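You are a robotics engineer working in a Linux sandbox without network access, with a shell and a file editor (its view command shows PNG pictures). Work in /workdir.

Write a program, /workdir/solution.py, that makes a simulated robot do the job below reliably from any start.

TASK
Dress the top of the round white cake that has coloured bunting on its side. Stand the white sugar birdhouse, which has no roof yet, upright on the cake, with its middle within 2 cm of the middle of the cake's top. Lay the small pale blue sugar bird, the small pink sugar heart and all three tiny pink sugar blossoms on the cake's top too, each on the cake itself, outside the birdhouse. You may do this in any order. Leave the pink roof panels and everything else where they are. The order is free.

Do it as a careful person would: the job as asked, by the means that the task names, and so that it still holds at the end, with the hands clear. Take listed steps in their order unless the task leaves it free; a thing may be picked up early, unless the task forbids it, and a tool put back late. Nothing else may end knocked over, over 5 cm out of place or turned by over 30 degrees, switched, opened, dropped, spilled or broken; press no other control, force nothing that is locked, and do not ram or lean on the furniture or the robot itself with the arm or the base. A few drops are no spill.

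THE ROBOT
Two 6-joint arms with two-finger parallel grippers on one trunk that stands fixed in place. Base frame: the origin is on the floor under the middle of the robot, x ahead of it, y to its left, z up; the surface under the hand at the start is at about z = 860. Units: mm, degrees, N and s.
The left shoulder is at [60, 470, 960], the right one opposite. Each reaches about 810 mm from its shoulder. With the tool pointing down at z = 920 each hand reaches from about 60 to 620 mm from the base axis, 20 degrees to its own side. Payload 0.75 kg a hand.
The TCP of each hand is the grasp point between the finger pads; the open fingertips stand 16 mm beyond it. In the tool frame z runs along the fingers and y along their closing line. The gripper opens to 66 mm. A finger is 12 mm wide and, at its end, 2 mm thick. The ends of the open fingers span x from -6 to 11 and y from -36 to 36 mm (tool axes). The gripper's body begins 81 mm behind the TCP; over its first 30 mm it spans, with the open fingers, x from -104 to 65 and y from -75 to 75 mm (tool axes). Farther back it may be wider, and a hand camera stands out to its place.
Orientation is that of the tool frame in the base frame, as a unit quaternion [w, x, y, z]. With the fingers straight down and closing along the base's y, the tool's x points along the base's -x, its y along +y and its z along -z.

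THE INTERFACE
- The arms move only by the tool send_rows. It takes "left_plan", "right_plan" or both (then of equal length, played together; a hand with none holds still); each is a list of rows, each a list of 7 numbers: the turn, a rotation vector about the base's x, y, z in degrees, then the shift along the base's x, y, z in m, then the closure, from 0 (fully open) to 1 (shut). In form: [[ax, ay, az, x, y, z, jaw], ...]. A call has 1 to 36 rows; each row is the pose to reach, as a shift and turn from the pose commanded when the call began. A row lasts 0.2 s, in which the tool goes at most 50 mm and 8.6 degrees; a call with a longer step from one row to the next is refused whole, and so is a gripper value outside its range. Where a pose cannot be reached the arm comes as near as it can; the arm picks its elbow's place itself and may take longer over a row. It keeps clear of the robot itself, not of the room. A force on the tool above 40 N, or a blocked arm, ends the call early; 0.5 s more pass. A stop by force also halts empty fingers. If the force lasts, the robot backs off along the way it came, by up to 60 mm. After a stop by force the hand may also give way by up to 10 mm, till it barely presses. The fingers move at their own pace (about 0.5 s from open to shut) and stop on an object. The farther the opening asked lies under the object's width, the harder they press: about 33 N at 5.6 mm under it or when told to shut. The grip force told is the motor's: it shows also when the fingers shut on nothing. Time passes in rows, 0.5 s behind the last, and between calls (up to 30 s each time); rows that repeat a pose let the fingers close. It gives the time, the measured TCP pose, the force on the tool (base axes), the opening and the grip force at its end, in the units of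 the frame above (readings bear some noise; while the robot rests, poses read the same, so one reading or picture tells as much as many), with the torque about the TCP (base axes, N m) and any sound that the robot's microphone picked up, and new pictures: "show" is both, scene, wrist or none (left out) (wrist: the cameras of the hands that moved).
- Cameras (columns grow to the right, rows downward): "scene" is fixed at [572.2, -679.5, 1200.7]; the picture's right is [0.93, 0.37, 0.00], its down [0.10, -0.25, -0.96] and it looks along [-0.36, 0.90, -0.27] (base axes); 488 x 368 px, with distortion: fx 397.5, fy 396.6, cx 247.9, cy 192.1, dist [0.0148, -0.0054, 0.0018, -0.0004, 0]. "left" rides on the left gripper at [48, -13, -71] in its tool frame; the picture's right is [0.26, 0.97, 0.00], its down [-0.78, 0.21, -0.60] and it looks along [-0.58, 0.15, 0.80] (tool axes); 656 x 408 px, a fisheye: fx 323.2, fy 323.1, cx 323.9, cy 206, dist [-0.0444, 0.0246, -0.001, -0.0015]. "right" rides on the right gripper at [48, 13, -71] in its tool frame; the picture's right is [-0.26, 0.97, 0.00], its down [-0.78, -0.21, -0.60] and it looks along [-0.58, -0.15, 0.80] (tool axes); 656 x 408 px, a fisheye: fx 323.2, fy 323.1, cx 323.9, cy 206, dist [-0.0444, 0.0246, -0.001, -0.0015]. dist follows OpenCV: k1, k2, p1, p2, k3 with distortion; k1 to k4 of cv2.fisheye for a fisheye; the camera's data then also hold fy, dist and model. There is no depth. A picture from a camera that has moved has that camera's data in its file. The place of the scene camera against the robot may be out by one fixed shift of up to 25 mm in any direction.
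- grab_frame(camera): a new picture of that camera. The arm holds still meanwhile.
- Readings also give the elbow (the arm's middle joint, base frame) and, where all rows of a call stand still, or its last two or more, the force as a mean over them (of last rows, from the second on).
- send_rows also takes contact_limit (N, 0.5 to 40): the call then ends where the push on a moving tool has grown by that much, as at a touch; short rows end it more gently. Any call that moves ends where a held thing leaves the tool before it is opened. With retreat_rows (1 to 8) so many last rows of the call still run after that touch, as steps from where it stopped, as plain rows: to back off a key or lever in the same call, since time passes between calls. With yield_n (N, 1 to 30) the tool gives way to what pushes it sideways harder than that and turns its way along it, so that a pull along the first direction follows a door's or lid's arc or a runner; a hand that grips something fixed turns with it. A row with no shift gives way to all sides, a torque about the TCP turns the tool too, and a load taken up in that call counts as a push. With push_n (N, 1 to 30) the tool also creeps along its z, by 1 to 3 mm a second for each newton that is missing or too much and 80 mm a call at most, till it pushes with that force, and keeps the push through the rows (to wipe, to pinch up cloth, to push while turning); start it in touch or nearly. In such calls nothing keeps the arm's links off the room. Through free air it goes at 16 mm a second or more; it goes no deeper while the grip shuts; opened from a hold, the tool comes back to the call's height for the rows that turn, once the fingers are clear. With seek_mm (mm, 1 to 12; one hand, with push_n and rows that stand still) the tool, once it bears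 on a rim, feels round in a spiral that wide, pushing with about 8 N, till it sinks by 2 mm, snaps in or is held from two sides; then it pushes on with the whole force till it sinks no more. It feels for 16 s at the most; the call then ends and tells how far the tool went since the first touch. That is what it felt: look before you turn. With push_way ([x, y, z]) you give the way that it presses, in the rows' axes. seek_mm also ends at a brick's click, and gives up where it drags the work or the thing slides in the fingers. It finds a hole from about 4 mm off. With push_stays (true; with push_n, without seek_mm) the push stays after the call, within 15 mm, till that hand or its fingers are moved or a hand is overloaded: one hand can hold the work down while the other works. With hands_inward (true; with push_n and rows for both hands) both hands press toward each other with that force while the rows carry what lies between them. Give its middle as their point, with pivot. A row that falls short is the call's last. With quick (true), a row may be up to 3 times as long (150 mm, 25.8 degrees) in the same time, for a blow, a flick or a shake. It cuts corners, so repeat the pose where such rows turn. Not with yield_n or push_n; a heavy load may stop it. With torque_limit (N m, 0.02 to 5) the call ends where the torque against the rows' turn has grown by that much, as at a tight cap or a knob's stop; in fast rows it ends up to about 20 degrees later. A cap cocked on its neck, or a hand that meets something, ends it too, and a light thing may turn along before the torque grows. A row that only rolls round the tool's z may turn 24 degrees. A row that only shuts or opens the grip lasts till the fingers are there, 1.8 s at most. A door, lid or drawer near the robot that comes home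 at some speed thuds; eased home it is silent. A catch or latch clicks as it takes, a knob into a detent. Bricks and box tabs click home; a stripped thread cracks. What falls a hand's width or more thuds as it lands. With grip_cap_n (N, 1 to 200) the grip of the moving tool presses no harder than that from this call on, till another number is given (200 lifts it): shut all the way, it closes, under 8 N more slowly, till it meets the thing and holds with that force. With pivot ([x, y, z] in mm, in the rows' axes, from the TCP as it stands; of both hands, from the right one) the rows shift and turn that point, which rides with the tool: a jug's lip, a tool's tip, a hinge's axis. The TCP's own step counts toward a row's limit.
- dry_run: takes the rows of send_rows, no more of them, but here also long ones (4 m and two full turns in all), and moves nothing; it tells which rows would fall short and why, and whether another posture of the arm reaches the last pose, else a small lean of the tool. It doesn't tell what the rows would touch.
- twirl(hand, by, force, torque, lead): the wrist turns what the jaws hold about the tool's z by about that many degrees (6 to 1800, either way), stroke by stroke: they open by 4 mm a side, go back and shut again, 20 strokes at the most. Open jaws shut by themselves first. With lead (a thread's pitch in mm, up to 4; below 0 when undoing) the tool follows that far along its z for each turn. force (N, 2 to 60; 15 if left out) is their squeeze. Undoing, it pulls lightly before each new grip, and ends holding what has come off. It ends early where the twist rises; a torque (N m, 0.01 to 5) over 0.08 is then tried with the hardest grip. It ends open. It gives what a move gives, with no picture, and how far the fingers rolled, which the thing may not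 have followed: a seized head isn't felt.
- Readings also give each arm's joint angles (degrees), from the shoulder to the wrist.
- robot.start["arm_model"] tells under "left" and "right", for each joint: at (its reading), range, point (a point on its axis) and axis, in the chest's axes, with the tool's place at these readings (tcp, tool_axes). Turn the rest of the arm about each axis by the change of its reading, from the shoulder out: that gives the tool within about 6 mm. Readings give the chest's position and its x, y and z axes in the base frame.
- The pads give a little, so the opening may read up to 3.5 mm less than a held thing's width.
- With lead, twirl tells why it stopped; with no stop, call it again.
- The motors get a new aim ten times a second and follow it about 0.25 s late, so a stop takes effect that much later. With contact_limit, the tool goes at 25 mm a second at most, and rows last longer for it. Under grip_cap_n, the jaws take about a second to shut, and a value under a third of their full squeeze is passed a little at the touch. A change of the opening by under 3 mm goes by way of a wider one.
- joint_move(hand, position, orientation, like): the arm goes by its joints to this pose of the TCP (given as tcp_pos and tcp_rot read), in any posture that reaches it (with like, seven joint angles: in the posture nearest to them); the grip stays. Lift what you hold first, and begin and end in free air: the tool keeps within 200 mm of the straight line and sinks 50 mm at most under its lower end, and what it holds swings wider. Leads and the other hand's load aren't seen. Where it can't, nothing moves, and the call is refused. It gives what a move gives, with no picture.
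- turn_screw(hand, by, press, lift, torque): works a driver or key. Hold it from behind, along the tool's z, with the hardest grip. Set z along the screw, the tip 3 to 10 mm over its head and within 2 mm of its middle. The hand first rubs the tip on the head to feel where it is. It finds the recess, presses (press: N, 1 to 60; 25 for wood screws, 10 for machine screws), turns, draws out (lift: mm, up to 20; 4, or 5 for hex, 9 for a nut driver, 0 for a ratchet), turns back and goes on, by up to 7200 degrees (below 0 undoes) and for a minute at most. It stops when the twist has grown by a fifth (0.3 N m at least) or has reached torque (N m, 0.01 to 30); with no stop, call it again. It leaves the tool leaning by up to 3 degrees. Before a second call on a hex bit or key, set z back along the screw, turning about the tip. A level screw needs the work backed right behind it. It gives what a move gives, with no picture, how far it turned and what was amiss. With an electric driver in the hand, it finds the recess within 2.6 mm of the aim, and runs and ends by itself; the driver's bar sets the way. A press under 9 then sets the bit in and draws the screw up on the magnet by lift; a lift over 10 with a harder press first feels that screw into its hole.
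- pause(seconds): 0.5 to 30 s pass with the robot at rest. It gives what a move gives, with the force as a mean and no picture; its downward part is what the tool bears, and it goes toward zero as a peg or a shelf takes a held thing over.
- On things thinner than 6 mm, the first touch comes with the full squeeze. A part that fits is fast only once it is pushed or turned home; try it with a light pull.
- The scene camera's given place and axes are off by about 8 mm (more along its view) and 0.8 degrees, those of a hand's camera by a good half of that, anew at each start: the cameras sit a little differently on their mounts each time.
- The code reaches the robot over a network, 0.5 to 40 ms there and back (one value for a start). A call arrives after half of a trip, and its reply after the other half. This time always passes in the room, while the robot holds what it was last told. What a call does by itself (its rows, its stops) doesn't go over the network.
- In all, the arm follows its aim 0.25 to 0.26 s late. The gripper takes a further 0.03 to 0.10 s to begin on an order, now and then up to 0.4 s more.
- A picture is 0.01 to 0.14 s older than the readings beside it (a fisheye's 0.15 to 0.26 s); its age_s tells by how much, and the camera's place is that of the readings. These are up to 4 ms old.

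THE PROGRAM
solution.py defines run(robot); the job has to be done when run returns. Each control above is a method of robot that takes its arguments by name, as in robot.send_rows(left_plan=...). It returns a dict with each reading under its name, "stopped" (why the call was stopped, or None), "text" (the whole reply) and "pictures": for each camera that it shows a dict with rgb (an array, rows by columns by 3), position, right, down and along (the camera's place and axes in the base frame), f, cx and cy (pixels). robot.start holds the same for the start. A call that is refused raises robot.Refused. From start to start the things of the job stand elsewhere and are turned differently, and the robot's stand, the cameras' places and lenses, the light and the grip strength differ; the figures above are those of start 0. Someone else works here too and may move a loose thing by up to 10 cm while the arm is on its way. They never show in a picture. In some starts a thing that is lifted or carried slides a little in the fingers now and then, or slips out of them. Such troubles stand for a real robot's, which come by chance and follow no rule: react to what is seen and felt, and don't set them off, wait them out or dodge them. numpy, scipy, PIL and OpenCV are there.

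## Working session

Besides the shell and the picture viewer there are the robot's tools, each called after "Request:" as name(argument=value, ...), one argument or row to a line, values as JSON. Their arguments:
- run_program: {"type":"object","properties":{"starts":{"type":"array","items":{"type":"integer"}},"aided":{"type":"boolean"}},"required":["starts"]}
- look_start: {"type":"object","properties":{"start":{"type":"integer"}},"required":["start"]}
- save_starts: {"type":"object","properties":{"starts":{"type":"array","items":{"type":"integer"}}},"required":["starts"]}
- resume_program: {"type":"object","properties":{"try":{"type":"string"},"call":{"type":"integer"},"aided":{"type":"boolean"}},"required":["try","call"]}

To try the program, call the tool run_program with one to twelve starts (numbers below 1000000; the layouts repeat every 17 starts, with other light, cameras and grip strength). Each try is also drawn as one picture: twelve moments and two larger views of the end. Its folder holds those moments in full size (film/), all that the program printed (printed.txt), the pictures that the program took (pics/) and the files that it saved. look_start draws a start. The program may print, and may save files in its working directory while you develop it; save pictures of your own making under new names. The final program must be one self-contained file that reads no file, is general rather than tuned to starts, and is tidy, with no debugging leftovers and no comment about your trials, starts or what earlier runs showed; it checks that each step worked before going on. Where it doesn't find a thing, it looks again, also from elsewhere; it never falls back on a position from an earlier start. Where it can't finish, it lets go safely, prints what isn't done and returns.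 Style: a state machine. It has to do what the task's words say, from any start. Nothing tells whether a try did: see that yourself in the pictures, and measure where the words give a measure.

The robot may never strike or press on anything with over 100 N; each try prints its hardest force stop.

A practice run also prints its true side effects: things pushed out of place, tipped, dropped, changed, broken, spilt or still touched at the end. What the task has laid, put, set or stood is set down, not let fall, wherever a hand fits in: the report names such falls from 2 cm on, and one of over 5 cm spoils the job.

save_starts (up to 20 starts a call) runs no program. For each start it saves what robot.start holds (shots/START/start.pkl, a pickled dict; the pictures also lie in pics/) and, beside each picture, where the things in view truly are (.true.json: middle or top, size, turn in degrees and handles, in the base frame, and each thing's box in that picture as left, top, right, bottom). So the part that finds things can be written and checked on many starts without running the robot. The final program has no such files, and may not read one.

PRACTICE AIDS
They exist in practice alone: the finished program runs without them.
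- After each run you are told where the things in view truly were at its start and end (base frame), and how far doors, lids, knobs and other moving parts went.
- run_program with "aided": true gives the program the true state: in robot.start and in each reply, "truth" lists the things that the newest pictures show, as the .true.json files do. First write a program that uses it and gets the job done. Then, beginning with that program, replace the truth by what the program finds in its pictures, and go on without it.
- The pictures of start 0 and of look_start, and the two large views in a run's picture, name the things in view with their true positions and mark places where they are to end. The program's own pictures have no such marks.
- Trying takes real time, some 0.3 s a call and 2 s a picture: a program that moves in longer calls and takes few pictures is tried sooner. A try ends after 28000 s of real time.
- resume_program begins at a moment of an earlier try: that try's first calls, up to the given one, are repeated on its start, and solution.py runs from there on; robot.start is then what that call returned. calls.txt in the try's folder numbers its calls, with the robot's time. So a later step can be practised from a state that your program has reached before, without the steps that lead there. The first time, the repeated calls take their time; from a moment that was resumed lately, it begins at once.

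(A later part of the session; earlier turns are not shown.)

View /tmp/m_scene.png

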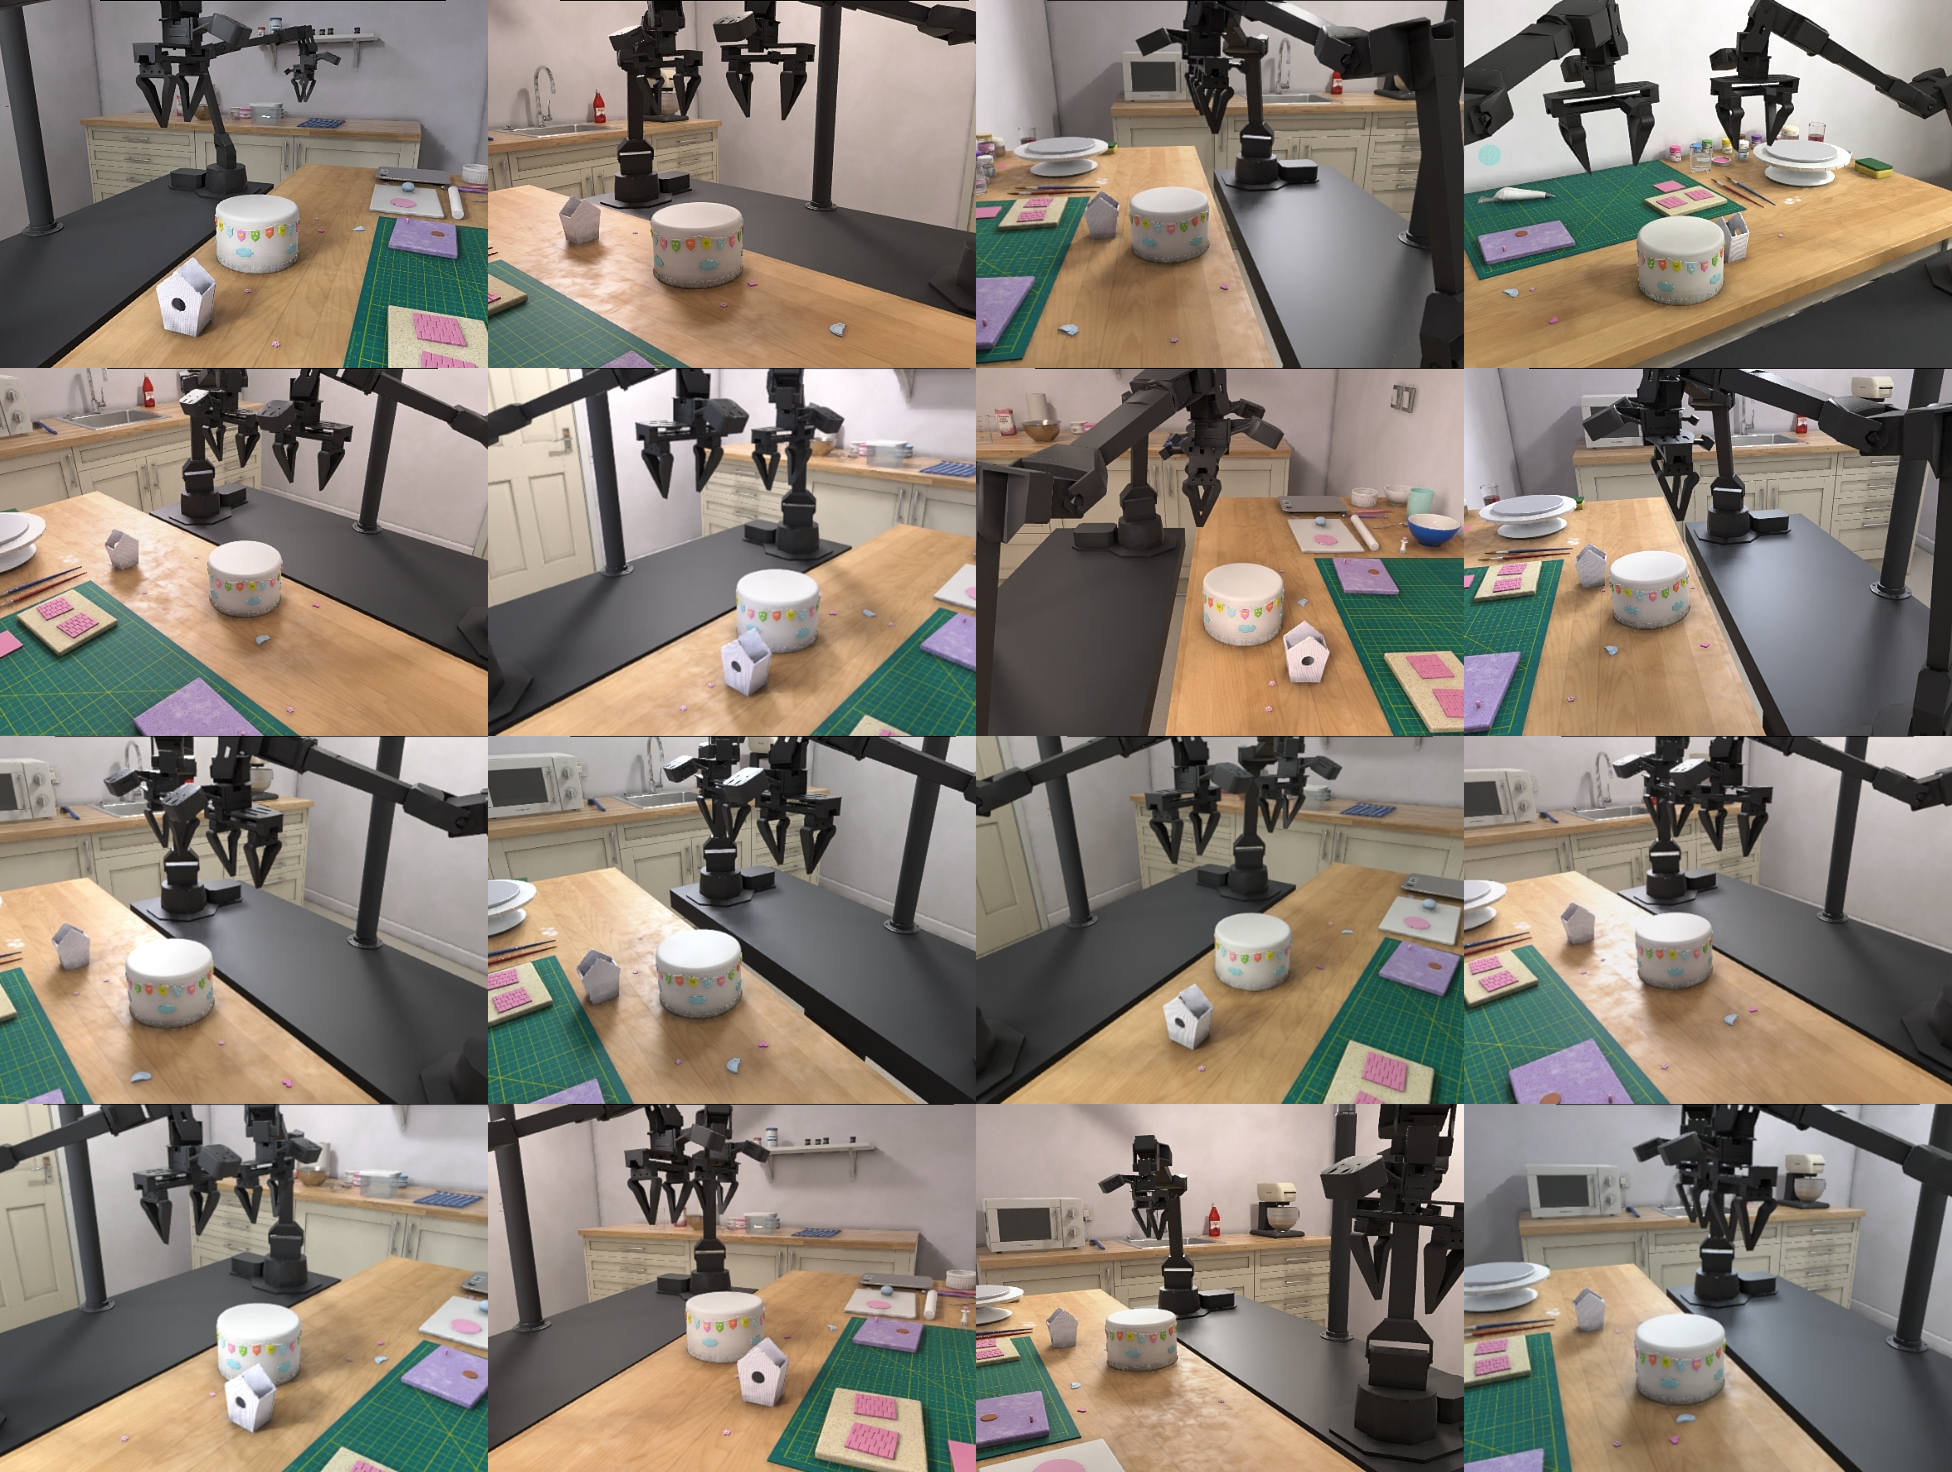

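View /tmp/m_right.png

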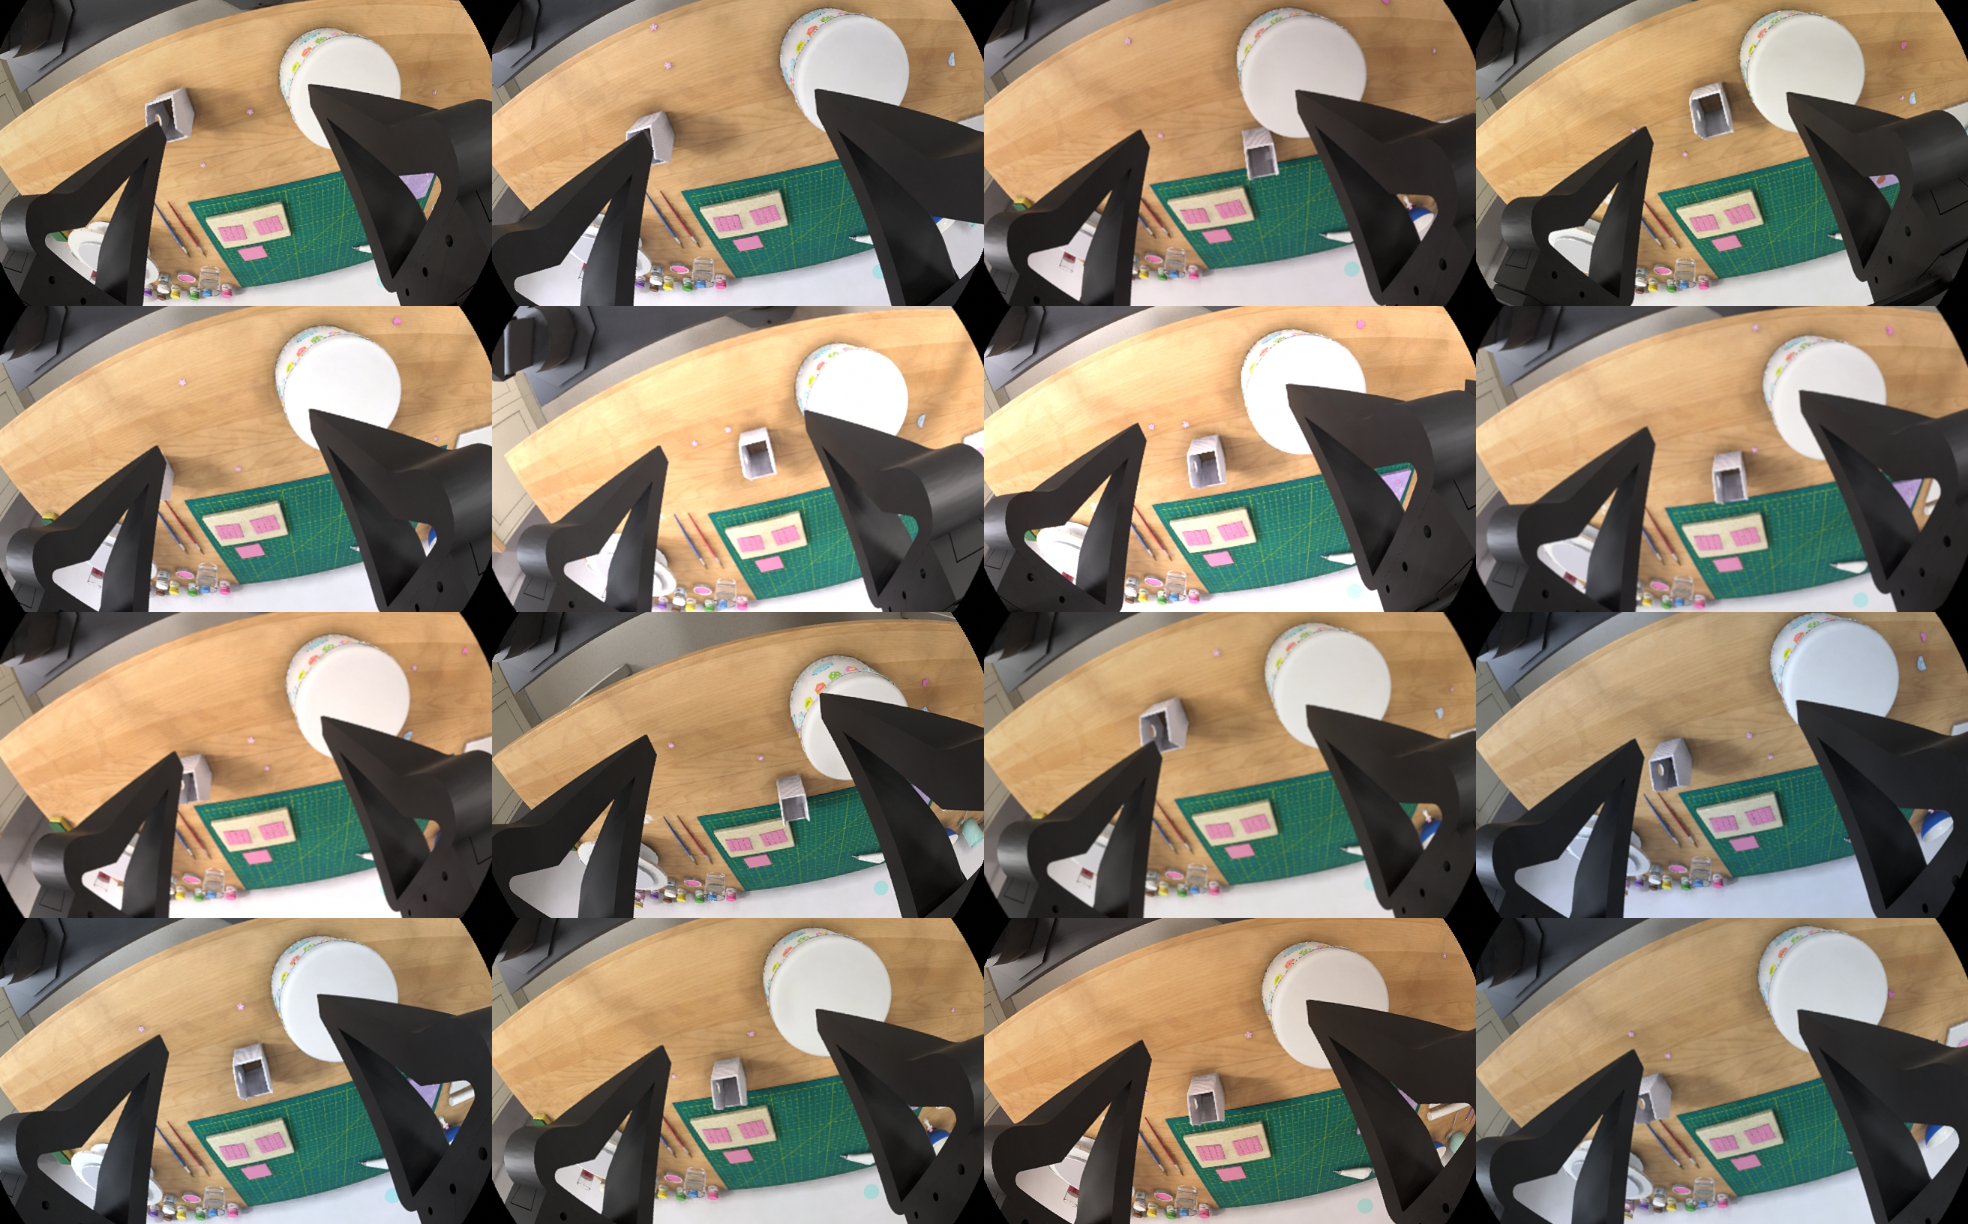

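View /tmp/m_left.png

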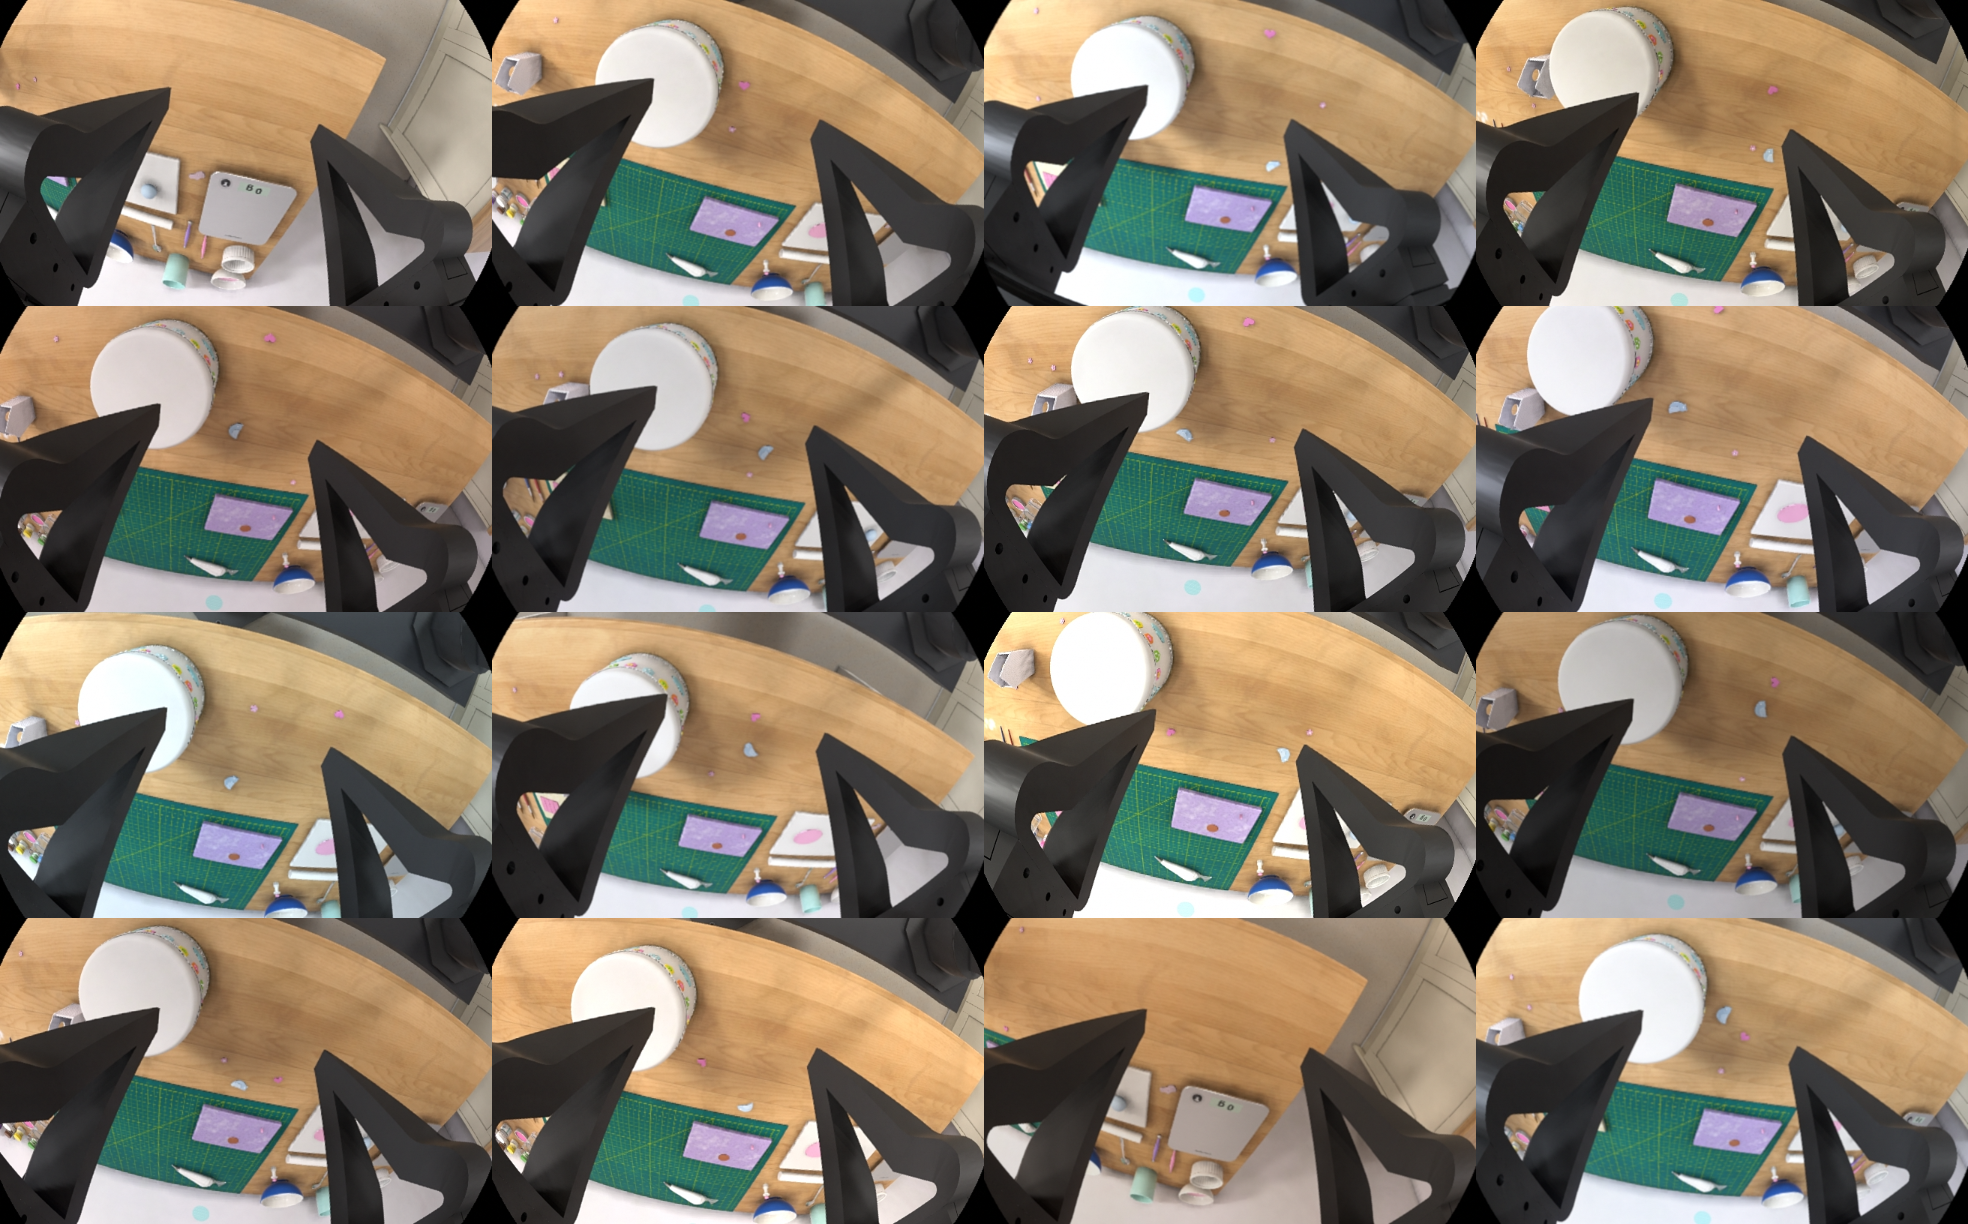

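```bash
cd /workdir; cat > /tmp/l.py <<'E'
import json,pickle,cv2,numpy as np
from scipy.spatial.transform import Rotation as R
np.set_printoptions(precision=2,suppress=True,linewidth=200)
for i in range(17):
    s=pickle.load(open(f'shots/{i}/start.pkl','rb'))
    T={}
    for c in ['scene','left','right']:
        for o in json.load(open(f'shots/{i}/pics/000_{c}.true.json'))['things']:
            if 'centre' in o: T[(o['name'],tuple(o['centre'][:2]))]=o
    print(i,' '.join(f"{k[0].split()[-1]}({k[1][0]:.0f},{k[1][1]:.0f})" for k in sorted(T) if k[0].split()[-1] in ('bird','blossom','heart','birdhouse','cake')))
for i in range(17):
    s=pickle.load(open(f'shots/{i}/start.pkl','rb'))
    for h in ['left','right']:
        q=s[h+'_tcp_rot'];Rm=R.from_quat([*q[1:],q[0]]).as_matrix()
        p=s['pictures'][h]
        print(i,h,Rm.T@(p['position']-s[h+'_tcp_pos']),Rm.T@p['right'],Rm.T@p['along'],p['f'],p['cx'],p['cy'],p['dist'],p['age_s'])
E
python3 /tmp/l.py
```

```text
0 cake(340,0) bird(503,207) birdhouse(329,-240) blossom(373,-131) blossom(403,236) blossom(454,-238) heart(427,162)
1 cake(340,50) bird(363,326) birdhouse(387,-236) blossom(235,-180) blossom(296,-180) blossom(409,167) heart(332,160)
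2 cake(340,0) bird(492,254) birdhouse(477,-70) blossom(255,-219) blossom(345,295) blossom(428,-231) heart(258,172)
3 cake(340,50) bird(465,319) birdhouse(374,-83) blossom(386,-229) blossom(457,284) blossom(462,-161) heart(346,281)
4 cake(340,0) bird(422,124) birdhouse(441,-316) blossom(301,-209) blossom(512,257) heart(263,134)
5 cake(340,0) bird(441,184) birdhouse(401,-160) blossom(364,-200) blossom(372,-265) heart(384,134)
6 cake(340,0) bird(475,78) birdhouse(435,-152) blossom(370,-233) blossom(381,-176) heart(262,127)
7 cake(340,0) bird(423,130) birdhouse(459,-151) blossom(243,-71) blossom(480,241) heart(259,153)
8 cake(340,0) bird(468,149) birdhouse(441,-259) blossom(329,150) blossom(412,-149) heart(299,281)
9 cake(390,0) bird(438,194) birdhouse(547,-99) blossom(402,-278) blossom(505,139) heart(376,179)
10 cake(340,0) bird(455,281) birdhouse(355,-233) blossom(281,-134) blossom(401,311) blossom(413,-279) heart(456,87)
11 cake(340,0) bird(361,203) birdhouse(437,-265) blossom(441,-133) blossom(509,223) heart(312,205)
12 cake(340,0) bird(509,169) birdhouse(433,-136) blossom(322,-290) blossom(341,-126) heart(477,234)
13 cake(340,0) bird(510,203) birdhouse(481,-163) blossom(428,307) blossom(471,-271) heart(434,107)
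14 cake(340,0) bird(507,89) birdhouse(475,-194) blossom(290,287) heart(518,207)
15 cake(340,0) bird(371,112) birdhouse(451,-305) blossom(339,-292) blossom(400,-252) blossom(477,128) heart(403,150)
16 cake(340,0) bird(482,270) birdhouse(422,-307) blossom(331,-202) blossom(368,-287) blossom(405,233) heart(371,257)
0 left [ 47.94 -12.28 -70.45] [ 0.26  0.97 -0.  ] [-0.58  0.15  0.8 ] 323.2 323.9 206.0 [-0.04  0.02 -0.   -0.  ] 0.21
0 right [ 48.26  12.87 -70.79] [-0.26  0.97  0.  ] [-0.58 -0.15  0.8 ] 323.2 323.9 206.0 [-0.04  0.02 -0.   -0.  ] 0.242
1 left [ 48.42 -12.16 -70.16] [0.26 0.97 0.  ] [-0.58  0.15  0.8 ] 323.2 323.9 206.0 [-0.04  0.02 -0.   -0.  ] 0.206
1 right [ 48.64  12.59 -70.84] [-0.26  0.97  0.  ] [-0.58 -0.15  0.8 ] 323.2 323.9 206.0 [-0.04  0.02 -0.   -0.  ] 0.172
2 left [ 48.42 -13.1  -70.25] [ 0.26  0.97 -0.  ] [-0.58  0.15  0.8 ] 323.2 323.9 206.0 [-0.04  0.02 -0.   -0.  ] 0.246
2 right [ 47.93  12.39 -70.84] [-0.26  0.97 -0.  ] [-0.58 -0.15  0.8 ] 323.2 323.9 206.0 [-0.04  0.02 -0.   -0.  ] 0.205
3 left [ 48.42 -13.34 -70.42] [0.26 0.97 0.  ] [-0.58  0.15  0.8 ] 323.2 323.9 206.0 [-0.04  0.02 -0.   -0.  ] 0.258
3 right [ 47.97  12.65 -70.78] [-0.25  0.97 -0.  ] [-0.58 -0.15  0.8 ] 323.2 323.9 206.0 [-0.04  0.02 -0.   -0.  ] 0.2
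4 left [ 47.8  -12.95 -70.27] [0.26 0.97 0.  ] [-0.58  0.15  0.8 ] 323.2 323.9 206.0 [-0.04  0.02 -0.   -0.  ] 0.197
4 right [ 48.03  13.09 -70.85] [-0.25  0.97 -0.  ] [-0.58 -0.15  0.8 ] 323.2 323.9 206.0 [-0.04  0.02 -0.   -0.  ] 0.217
5 left [ 48.1  -13.19 -70.55] [0.26 0.97 0.  ] [-0.58  0.15  0.8 ] 323.2 323.9 206.0 [-0.04  0.02 -0.   -0.  ] 0.177
5 right [ 47.78  13.09 -71.04] [-0.26  0.97  0.  ] [-0.58 -0.15  0.8 ] 323.2 323.9 206.0 [-0.04  0.02 -0.   -0.  ] 0.164
6 left [ 47.7  -13.23 -70.52] [0.26 0.97 0.  ] [-0.58  0.15  0.8 ] 323.2 323.9 206.0 [-0.04  0.02 -0.   -0.  ] 0.22
6 right [ 47.92  12.79 -70.65] [-0.26  0.97  0.  ] [-0.58 -0.16  0.8 ] 323.2 323.9 206.0 [-0.04  0.02 -0.   -0.  ] 0.171
7 left [ 48.33 -12.43 -70.81] [0.26 0.97 0.  ] [-0.57  0.15  0.8 ] 323.2 323.9 206.0 [-0.04  0.02 -0.   -0.  ] 0.214
7 right [ 48.    12.35 -70.77] [-0.26  0.97  0.  ] [-0.58 -0.15  0.8 ] 323.2 323.9 206.0 [-0.04  0.02 -0.   -0.  ] 0.242
8 left [ 48.44 -12.39 -70.34] [ 0.26  0.97 -0.  ] [-0.58  0.15  0.8 ] 323.2 323.9 206.0 [-0.04  0.02 -0.   -0.  ] 0.218
8 right [ 48.23  12.33 -71.11] [-0.26  0.97 -0.  ] [-0.58 -0.15  0.8 ] 323.2 323.9 206.0 [-0.04  0.02 -0.   -0.  ] 0.187
9 left [ 48.08 -12.   -70.33] [ 0.25  0.97 -0.  ] [-0.58  0.15  0.8 ] 323.2 323.9 206.0 [-0.04  0.02 -0.   -0.  ] 0.237
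9 right [ 48.26  12.67 -70.78] [-0.26  0.97  0.  ] [-0.58 -0.15  0.8 ] 323.2 323.9 206.0 [-0.04  0.02 -0.   -0.  ] 0.235
10 left [ 47.36 -13.13 -70.52] [0.26 0.97 0.  ] [-0.58  0.15  0.8 ] 323.2 323.9 206.0 [-0.04  0.02 -0.   -0.  ] 0.178
10 right [ 48.    13.03 -70.82] [-0.26  0.97  0.  ] [-0.58 -0.15  0.8 ] 323.2 323.9 206.0 [-0.04  0.02 -0.   -0.  ] 0.219
11 left [ 48.17 -12.69 -70.34] [ 0.26  0.97 -0.  ] [-0.58  0.15  0.8 ] 323.2 323.9 206.0 [-0.04  0.02 -0.   -0.  ] 0.197
11 right [ 48.22  12.62 -70.92] [-0.26  0.97 -0.  ] [-0.58 -0.15  0.8 ] 323.2 323.9 206.0 [-0.04  0.02 -0.   -0.  ] 0.212
12 left [ 48.21 -13.19 -70.25] [ 0.26  0.97 -0.  ] [-0.58  0.15  0.8 ] 323.2 323.9 206.0 [-0.04  0.02 -0.   -0.  ] 0.216
12 right [ 48.    12.59 -70.94] [-0.26  0.97  0.  ] [-0.58 -0.15  0.8 ] 323.2 323.9 206.0 [-0.04  0.02 -0.   -0.  ] 0.185
13 left [ 47.7  -12.19 -70.24] [ 0.25  0.97 -0.  ] [-0.58  0.15  0.8 ] 323.2 323.9 206.0 [-0.04  0.02 -0.   -0.  ] 0.162
13 right [ 48.17  12.89 -70.95] [-0.26  0.97  0.  ] [-0.58 -0.15  0.8 ] 323.2 323.9 206.0 [-0.04  0.02 -0.   -0.  ] 0.224
14 left [ 48.08 -13.52 -70.1 ] [ 0.26  0.97 -0.  ] [-0.58  0.15  0.8 ] 323.2 323.9 206.0 [-0.04  0.02 -0.   -0.  ] 0.194
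14 right [ 47.98  12.93 -70.61] [-0.26  0.97  0.  ] [-0.58 -0.15  0.8 ] 323.2 323.9 206.0 [-0.04  0.02 -0.   -0.  ] 0.189
15 left [ 47.82 -12.36 -70.27] [0.25 0.97 0.  ] [-0.58  0.15  0.8 ] 323.2 323.9 206.0 [-0.04  0.02 -0.   -0.  ] 0.229
15 right [ 48.02  12.89 -70.75] [-0.26  0.97  0.  ] [-0.58 -0.15  0.8 ] 323.2 323.9 206.0 [-0.04  0.02 -0.   -0.  ] 0.198
16 left [ 48.29 -12.89 -70.04] [0.26 0.97 0.  ] [-0.58  0.15  0.8 ] 323.2 323.9 206.0 [-0.04  0.02 -0.   -0.  ] 0.166
16 right [ 47.64  12.53 -71.11] [-0.26  0.97  0.  ] [-0.58 -0.15  0.8 ] 323.2 323.9 206.0 [-0.04  0.02 -0.   -0.  ] 0.214
```

```bash
mkdir -p /workdir/dev; cd /workdir; cat > dev/lab_head.py <<'E'
import pickle, time
import numpy as np
from scipy.spatial.transform import Rotation as Rot
np.set_printoptions(precision=2, suppress=True, linewidth=200)
DOWN = np.diag([-1.0, 1.0, -1.0])
def quat(q): return Rot.from_quat([q[1], q[2], q[3], q[0]]).as_matrix()
def rz(a): return Rot.from_euler('z', a, degrees=True).as_matrix()
def rv(v): return Rot.from_rotvec(v, degrees=True).as_matrix()
class Lab:
    def __init__(s, robot):
        s.r = robot; s.last = robot.start; s.log = [('start', robot.start, None)]
        s.p = {h: np.array(robot.start[h+'_tcp_pos']) for h in ('left','right')}
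        s.R = {h: quat(robot.start[h+'_tcp_rot']) for h in ('left','right')}
        s.j = {'left':0.0,'right':0.0}
    def go(s, h, p=None, R=None, jaw=None, step=25, tag='', show=None, hold=1, **kw):
        p = s.p[h] if p is None else np.array(p, float); R = s.R[h] if R is None else R
        jaw = s.j[h] if jaw is None else jaw
        d = p - s.p[h]; w = Rot.from_matrix(R @ s.R[h].T).as_rotvec(degrees=True)
        n = int(min(36-hold, max(1, np.ceil(np.linalg.norm(d)/step), np.ceil(np.linalg.norm(w)/6))))
        rows = [[*(w*k/n), *(d*k/n/1000), jaw] for k in range(1, n+1)]
        rows += [rows[-1]]*hold
        rows = [[float(v) for v in r] for r in rows]
        if show: kw['show'] = show
        o = s.r.send_rows(**{h+'_plan': rows}, **kw)
        s.p[h] = p; s.R[h] = R; s.j[h] = jaw; s.last = o
        s.log.append((tag, o, dict(h=h, p=p.copy(), R=R.copy(), jaw=jaw)))
        e = np.array(o[h+'_tcp_pos']) - p
        er = Rot.from_matrix(quat(o[h+'_tcp_rot']) @ R.T).as_rotvec(degrees=True)
        print(f"{o['clock']:.1f}", tag, h, p, 'err', e, er, 'F', o[h+'_wrist_force'], 'w', o[h+'_width'], o[h+'_grasp_force'], o['stopped'])
        return o
    def grab(s, cam, tag=''):
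        o = s.r.grab_frame(camera=cam); s.log.append((tag, o, None)); return o
    def save(s): pickle.dump(s.log, open('log.pkl', 'wb'))
E
cat dev/lab_head.py > solution.py; cat >> solution.py <<'E'
def run(robot):
    L = Lab(robot)
    try:
        h = 'right'
        o = L.go(h, tag='still', show='wrist')
        print(o['text']); print(o.keys())
        for j in (0.3, 0.6, 0.8, 1.0):
            L.go(h, jaw=j, tag='jaw', hold=4, show='wrist')
        o = L.grab('right'); print(o['text']); print(o.keys())
        for p in ([260,-250,1080],[350,-250,1080],[430,-250,1080],[430,-150,1080],[350,-150,1080],[300,-50,1080],[400,-50,1080],[400,-50,1150],[400,-250,1150]):
            L.go(h, p, DOWN, tag='view', show='wrist', hold=2)
        for a in (-60,-30,30,60,90):
            L.go(h, [400,-200,1100], rz(a)@DOWN, tag='yaw', show='wrist', hold=2)
        L.go(h, [300,-330,1080], DOWN, tag='x')
        for z in (1000, 950, 920, 900):
            L.go(h, [260,-340,z], DOWN, jaw=0.6, tag='low', show='wrist', hold=2)
        o = L.go(h, [260,-340,860], step=3, tag='touch', contact_limit=4, show='both')
        print(o['text'])
        o = L.go(h, tag='still', hold=3)
        o = L.go(h, L.p[h]+[0,0,20], tag='up', hold=3)
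    finally:
        L.save()
E
```

```text
(no output)
```

Request:
run_program(
  starts=[1],
  aided=true,
)

```text
start 1: the program ran to its end; ended at 48 s after 28 calls; force stops 2, the hardest at 58 N; side effects: none; picture: runs/003_start1/film.png
truly, at the start (base frame, mm): sugar bird middle [363.0, 326.0, 862.0], turned 58.0 degrees; display cake top top [340.0, 50.0, 960.0], turned -90.0 degrees; sugar blossom middle [235.0, -180.0, 862.0], turned 166.0 degrees; sugar blossom middle [296.0, -180.0, 862.0], turned -172.0 degrees; sugar blossom middle [409.0, 167.0, 862.0], turned 37.0 degrees; sugar heart middle [332.0, 160.0, 861.0], turned 104.0 degrees; sugar birdhouse middle [387.0, -236.0, 905.0], turned 0.0 degrees; display cake middle [340.0, 50.0, 910.0], turned -90.0 degrees; sugar roof panel middle [642.0, -103.0, 877.0], turned -84.0 degrees
truly, at the end (base frame, mm): sugar bird middle [363.0, 326.0, 862.0], turned 58.0 degrees; display cake top top [340.0, 50.0, 960.0], turned -90.0 degrees; sugar blossom middle [235.0, -180.0, 862.0], turned 166.0 degrees; sugar blossom middle [296.0, -180.0, 862.0], turned -172.0 degrees; sugar blossom middle [409.0, 167.0, 862.0], turned 37.0 degrees; sugar heart middle [332.0, 160.0, 861.0], turned 104.0 degrees; sugar birdhouse middle [387.0, -236.0, 905.0], turned 0.0 degrees; display cake middle [340.0, 50.0, 910.0], turned -90.0 degrees; glue brush middle [635.0, -335.0, 865.0], turned -2.0 degrees; dusting brush middle [640.0, -295.0, 865.0], turned 1.0 degrees
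truly, parts that move: turntable plate turns from 0 (shut) to 360 (open) degrees: -0 at the start, -0 to -0 on the way, -0 at the end
 -0.25] F [-5.5, -5.0, -0.8] w 0.0 17.6 None
35.3 yaw right [ 400. -200. 1100.] err [-44.1  -4.9 -65.8] [ 0.16  1.94 -0.32] F [-12.3, -12.1, -7.9] w 0.0 16.8 None
39.2 x right [ 300. -330. 1080.] err [-42.3  -3.5 -65.6] [0.23 0.34 0.  ] F [10.6, 6.9, 5.1] w 0.0 17.4 None
41.0 low right [ 260. -340. 1000.] err [-44.9  -4.6 -64.5] [0.46 0.11 0.  ] F [10.2, 6.9, 3.3] w 26.1 0.0 None
42.3 low right [ 260. -340.  950.] err [-42.8  -3.  -59.5] [ 1.26 -0.92 -0.11] F [1.0, 1.0, 7.9] w 26.1 0.0 None
43.4 low right [ 260. -340.  920.] err [-42.4  -3.1 -44.4] [ 1.26 -1.15 -0.23] F [-2.6, -0.3, 6.0] w 26.4 1.0 stopped in row 3 (right hand): the force on the tool passed its limit at 44 N (the readings are from after the stop); the commanded pose is now the measured one
44.3 low right [ 260. -340.  900.] err [-42.3  -3.  -24.4] [ 1.37 -1.15 -0.69] F [-2.7, -2.7, 5.8] w 26.6 1.6 stopped in row 2 (right hand): the force on the tool passed its limit at 58 N (the readings are from after the stop); the commanded pose is now the measured one
45.3 touch right [ 260. -340.  860.] err [-42.3  -3.1  15.7] [ 1.37 -1.15 -0.69] F [-4.3, -1.4, 3.7] w 26.5 1.7 stopped in row 2 (right hand): the force on the tool changed by as much as was asked; the commanded pose now lies on the row's line, as far along as the tool got
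clock: 45.3
left_tcp_pos: [258.9, 130.6, 1130.6]
left_tcp_rot: [-0.002, 0.001, 1.0, 0.007]
left_wrist_force: [0.4, -0.1, 0.2]
left_torque: [-0.03, 0.03, -0.04]
left_width: 65.9
left_grasp_force: 0.1
left_joint angles: [59.7, 9.5, 0.0, 64.1, -0.2, 107.2, 59.5]
left_elbow: [112.4, 376.2, 1245.6]
right_tcp_pos: [217.7, -343.1, 875.7]
right_tcp_rot: [0.01, 0.006, 1.0, 0.012]
right_wrist_force: [-4.3, -1.4, 3.7]
right_torque: [0.16, -0.37, -0.12]
right_width: 26.5
right_grasp_force: 1.7
right_joint angles: [38.5, -18.2, 0.0, 147.1, 0.4, 49.3, 38.9]
right_elbow: [31.2, -492.2, 1261.3]
right joints allow a turn about the tool's z of: [130.0, -210.0]
chest position: [-0.2, 0.0, 960.0]
chest axes: [[1.0, 0.0, 0.0002], [0.0, 1.0, 0.0], [-0.0002, 0.0, 1.0]]
stops so far: 2, the hardest at 58 N
stopped in row 2 (right hand): the force on the tool changed by as much as was asked; the commanded pose now lies on the row's line, as far along as the tool got
46.6 still right [ 260. -340.  860.] err [-42.4  -3.1  15.7] [ 1.37 -1.15 -0.69] F [-3.5, -1.7, 3.1] w 26.6 1.0 None
48.0 up right [ 260. -340.  880.] err [-43.5  -3.7  10.8] [ 0.8  -0.34 -0.46] F [1.2, -0.7, -11.4] w 25.8 0.1 None
```

```bash
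cd /workdir; ls runs/003_start1 runs/003_start1/pics | head -30; cut -c1-330 runs/003_start1/printed.txt | head -90; head -20 runs/003_start1/calls.txt
```

```text
runs/003_start1:
calls.txt
film
film.png
log.pkl
pics
printed.txt
solution.py

runs/003_start1/pics:
000_left.json
000_left.png
000_right.json
000_right.png
000_scene.json
000_scene.png
001_right.json
001_right.png
002_right.json
002_right.png
003_right.json
003_right.png
004_right.json
004_right.png
006_right.json
006_right.png
007_right.json
007_right.png
008_right.json
008_right.png
0.9 still right [ 275.1  -92.8 1130. ] err [0.  0.  0.1] [0. 0. 0.] F [-4.5, -7.8, -8.4] w 65.9 0.1 None
clock: 0.9
left_tcp_pos: [259.7, 130.6, 1130.5]
left_tcp_rot: [-0.003, 0.0, 1.0, 0.006]
left_wrist_force: [1.2, 1.0, -1.3]
left_mean force: [0.28, 0.46, -0.94]
left_torque: [-0.28, -0.03, -0.02]
left_width: 65.9
left_grasp_force: 0.1
left_joint angles: [59.6, 9.5, 0.0, 64.1, -0.1, 107.1, 59.5]
left_elbow: [112.4, 376.2, 1245.6]
right_tcp_pos: [275.1, -92.8, 1130.1]
right_tcp_rot: [-0.004, -0.001, 1.0, -0.005]
right_wrist_force: [-4.5, -7.8, -8.4]
right_mean force: [-4.08, -6.65, -6.72]
right_torque: [0.38, -0.31, -0.07]
right_width: 65.9
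right_grasp_force: 0.1
right_joint angles: [60.3, 19.5, 0.0, 49.6, 0.1, 111.6, 60.2]
right_elbow: [136.6, -333.6, 1223.0]
right joints allow a turn about the tool's z of: [110.0, -230.0]
chest position: [-0.1, 0.0, 960.0]
chest axes: [[1.0, 0.0, 0.0], [0.0, 1.0, 0.0], [0.0, 0.0, 1.0]]
dict_keys(['stopped', 'text', 'clock', 'left_tcp_pos', 'left_tcp_rot', 'left_wrist_force', 'left_mean force', 'left_torque', 'left_width', 'left_grasp_force', 'left_joint angles', 'left_elbow', 'right_tcp_pos', 'right_tcp_rot', 'right_wrist_force', 'right_mean force', 'right_torque', 'right_width', 'right_grasp_force', 'right_jo
2.7 jaw right [ 275.1  -92.8 1130. ] err [ 0.  -0.1  0.1] [0. 0. 0.] F [1.3, 0.9, 1.2] w 45.9 0.2 None
4.4 jaw right [ 275.1  -92.8 1130. ] err [ 0.  -0.1  0.1] [0. 0. 0.] F [-0.1, 0.7, 1.3] w 26.1 0.0 None
6.1 jaw right [ 275.1  -92.8 1130. ] err [ 0.  -0.2  0.3] [0. 0. 0.] F [-5.1, -7.3, -8.9] w 12.9 0.1 None
7.8 jaw right [ 275.1  -92.8 1130. ] err [ 0.  -0.2  0.2] [0. 0. 0.] F [-0.7, 1.6, 1.1] w 0.0 17.0 None
taken
dict_keys(['stopped', 'text', 'taken', 'truth', 'pictures'])
10.2 view right [ 260. -250. 1080.] err [-0.3 -0.1  0.3] [-0.34  0.34  0.11] F [8.3, 11.0, 8.4] w 0.0 17.2 None
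11.9 view right [ 350. -250. 1080.] err [-3.8 -3.1  3.7] [ 0.34 -0.23  0.11] F [-12.6, -7.6, -10.0] w 0.0 17.3 None
13.6 view right [ 430. -250. 1080.] err [-2.8 -2.   2.1] [0.34 0.   0.  ] F [-16.8, -9.2, -10.6] w 0.0 17.6 None
15.4 view right [ 430. -150. 1080.] err [-1.5 -3.   2.8] [ 0.46 -0.11 -0.11] F [-19.0, -17.4, -12.5] w 0.0 17.1 None
17.1 view right [ 350. -150. 1080.] err [ 1.2 -0.5 -6.6] [-0.69  0.92 -0.11] F [15.2, 14.9, 9.1] w 0.0 17.3 None
19.0 view right [ 300.  -50. 1080.] err [ 0.2 -0.7  2.7] [ 0.34 -0.23 -0.11] F [-12.2, -23.0, -15.3] w 0.0 16.7 None
20.2 view right [ 400.  -50. 1080.] err [-41.7   0.2   2.9] [ 0.57 -0.46 -0.11] F [-5.5, -6.9, -2.2] w 0.0 17.7 None
21.0 view right [ 400.  -50. 1150.] err [-42.5  -0.8 -66.9] [ 0.34 -0.34 -0.11] F [-4.2, -5.0, -1.7] w 0.0 17.4 None
23.5 view right [ 400. -250. 1150.] err [-40.8  -0.7 -72.3] [-0.34  0.92 -0.23] F [13.5, 11.4, 8.6] w 0.0 17.2 None
26.4 yaw right [ 400. -200. 1100.] err [-42.4  -5.6 -61.3] [-0.18 -1.22  0.25] F [1.2, 0.8, 6.0] w 0.0 17.1 None
28.4 yaw right [ 400. -200. 1100.] err [-42.8  -3.6 -63.9] [ 0.12 -0.86 -0.16] F [4.3, 3.5, 6.9] w 0.0 17.0 None
31.5 yaw right [ 400. -200. 1100.] err [-42.9  -3.6 -64.1] [ 1.28  0.1  -0.09] F [-3.2, -2.1, -0.6] w 0.0 17.3 None
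33.4 yaw right [ 400. -200. 1100.] err [-44.9  -5.5 -65.9] [ 0.79  1.38 -0.25] F [-5.5, -5.0, -0.8] w 0.0 17.6 None
35.3 yaw right [ 400. -200. 1100.] err [-44.1  -4.9 -65.8] [ 0.16  1.94 -0.32] F [-12.3, -12.1, -7.9] w 0.0 16.8 None
39.2 x right [ 300. -330. 1080.] err [-42.3  -3.5 -65.6] [0.23 0.34 0.  ] F [10.6, 6.9, 5.1] w 0.0 17.4 None
41.0 low right [ 260. -340. 1000.] err [-44.9  -4.6 -64.5] [0.46 0.11 0.  ] F [10.2, 6.9, 3.3] w 26.1 0.0 None
42.3 low right [ 260. -340.  950.] err [-42.8  -3.  -59.5] [ 1.26 -0.92 -0.11] F [1.0, 1.0, 7.9] w 26.1 0.0 None
43.4 low right [ 260. -340.  920.] err [-42.4  -3.1 -44.4] [ 1.26 -1.15 -0.23] F [-2.6, -0.3, 6.0] w 26.4 1.0 stopped in row 3 (right hand): the force on the tool passed its limit at 44 N (the readings are from after the stop); the commanded pose is now the measured one
44.3 low right [ 260. -340.  900.] err [-42.3  -3.  -24.4] [ 1.37 -1.15 -0.69] F [-2.7, -2.7, 5.8] w 26.6 1.6 stopped in row 2 (right hand): the force on the tool passed its limit at 58 N (the readings are from after the stop); the commanded pose is now the measured one
45.3 touch right [ 260. -340.  860.] err [-42.3  -3.1  15.7] [ 1.37 -1.15 -0.69] F [-4.3, -1.4, 3.7] w 26.5 1.7 stopped in row 2 (right hand): the force on the tool changed by as much as was asked; the commanded pose now lies on the row's line, as far along as the tool got
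clock: 45.3
left_tcp_pos: [258.9, 130.6, 1130.6]
left_tcp_rot: [-0.002, 0.001, 1.0, 0.007]
left_wrist_force: [0.4, -0.1, 0.2]
left_torque: [-0.03, 0.03, -0.04]
left_width: 65.9
left_grasp_force: 0.1
left_joint angles: [59.7, 9.5, 0.0, 64.1, -0.2, 107.2, 59.5]
left_elbow: [112.4, 376.2, 1245.6]
right_tcp_pos: [217.7, -343.1, 875.7]
right_tcp_rot: [0.01, 0.006, 1.0, 0.012]
right_wrist_force: [-4.3, -1.4, 3.7]
right_torque: [0.16, -0.37, -0.12]
right_width: 26.5
right_grasp_force: 1.7
right_joint angles: [38.5, -18.2, 0.0, 147.1, 0.4, 49.3, 38.9]
right_elbow: [31.2, -492.2, 1261.3]
right joints allow a turn about the tool's z of: [130.0, -210.0]
chest position: [-0.2, 0.0, 960.0]
chest axes: [[1.0, 0.0, 0.0002], [0.0, 1.0, 0.0], [-0.0002, 0.0, 1.0]]
stops so far: 2, the hardest at 58 N
stopped in row 2 (right hand): the force on the tool changed by as much as was asked; the commanded pose now lies on the row's line, as far along as the tool got
46.6 still right [ 260. -340.  860.] err [-42.4  -3.1  15.7] [ 1.37 -1.15 -0.69] F [-3.5, -1.7, 3.1] w 26.6 1.0 None
48.0 up right [ 260. -340.  880.] err [-43.5  -3.7  10.8] [ 0.8  -0.34 -0.46] F [1.2, -0.7, -11.4] w 25.8 0.1 None
1 0.9 s send_rows
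2 2.7 s send_rows
3 4.4 s send_rows
4 6.1 s send_rows
5 7.8 s send_rows
6 7.9 s grab_frame
7 10.2 s send_rows
8 11.9 s send_rows
9 13.6 s send_rows
10 15.4 s send_rows
11 17.1 s send_rows
12 19.0 s send_rows
13 20.2 s send_rows
14 21.0 s send_rows
15 23.5 s send_rows
16 26.4 s send_rows
17 28.4 s send_rows
18 31.5 s send_rows
19 33.4 s send_rows
20 35.3 s send_rows
```

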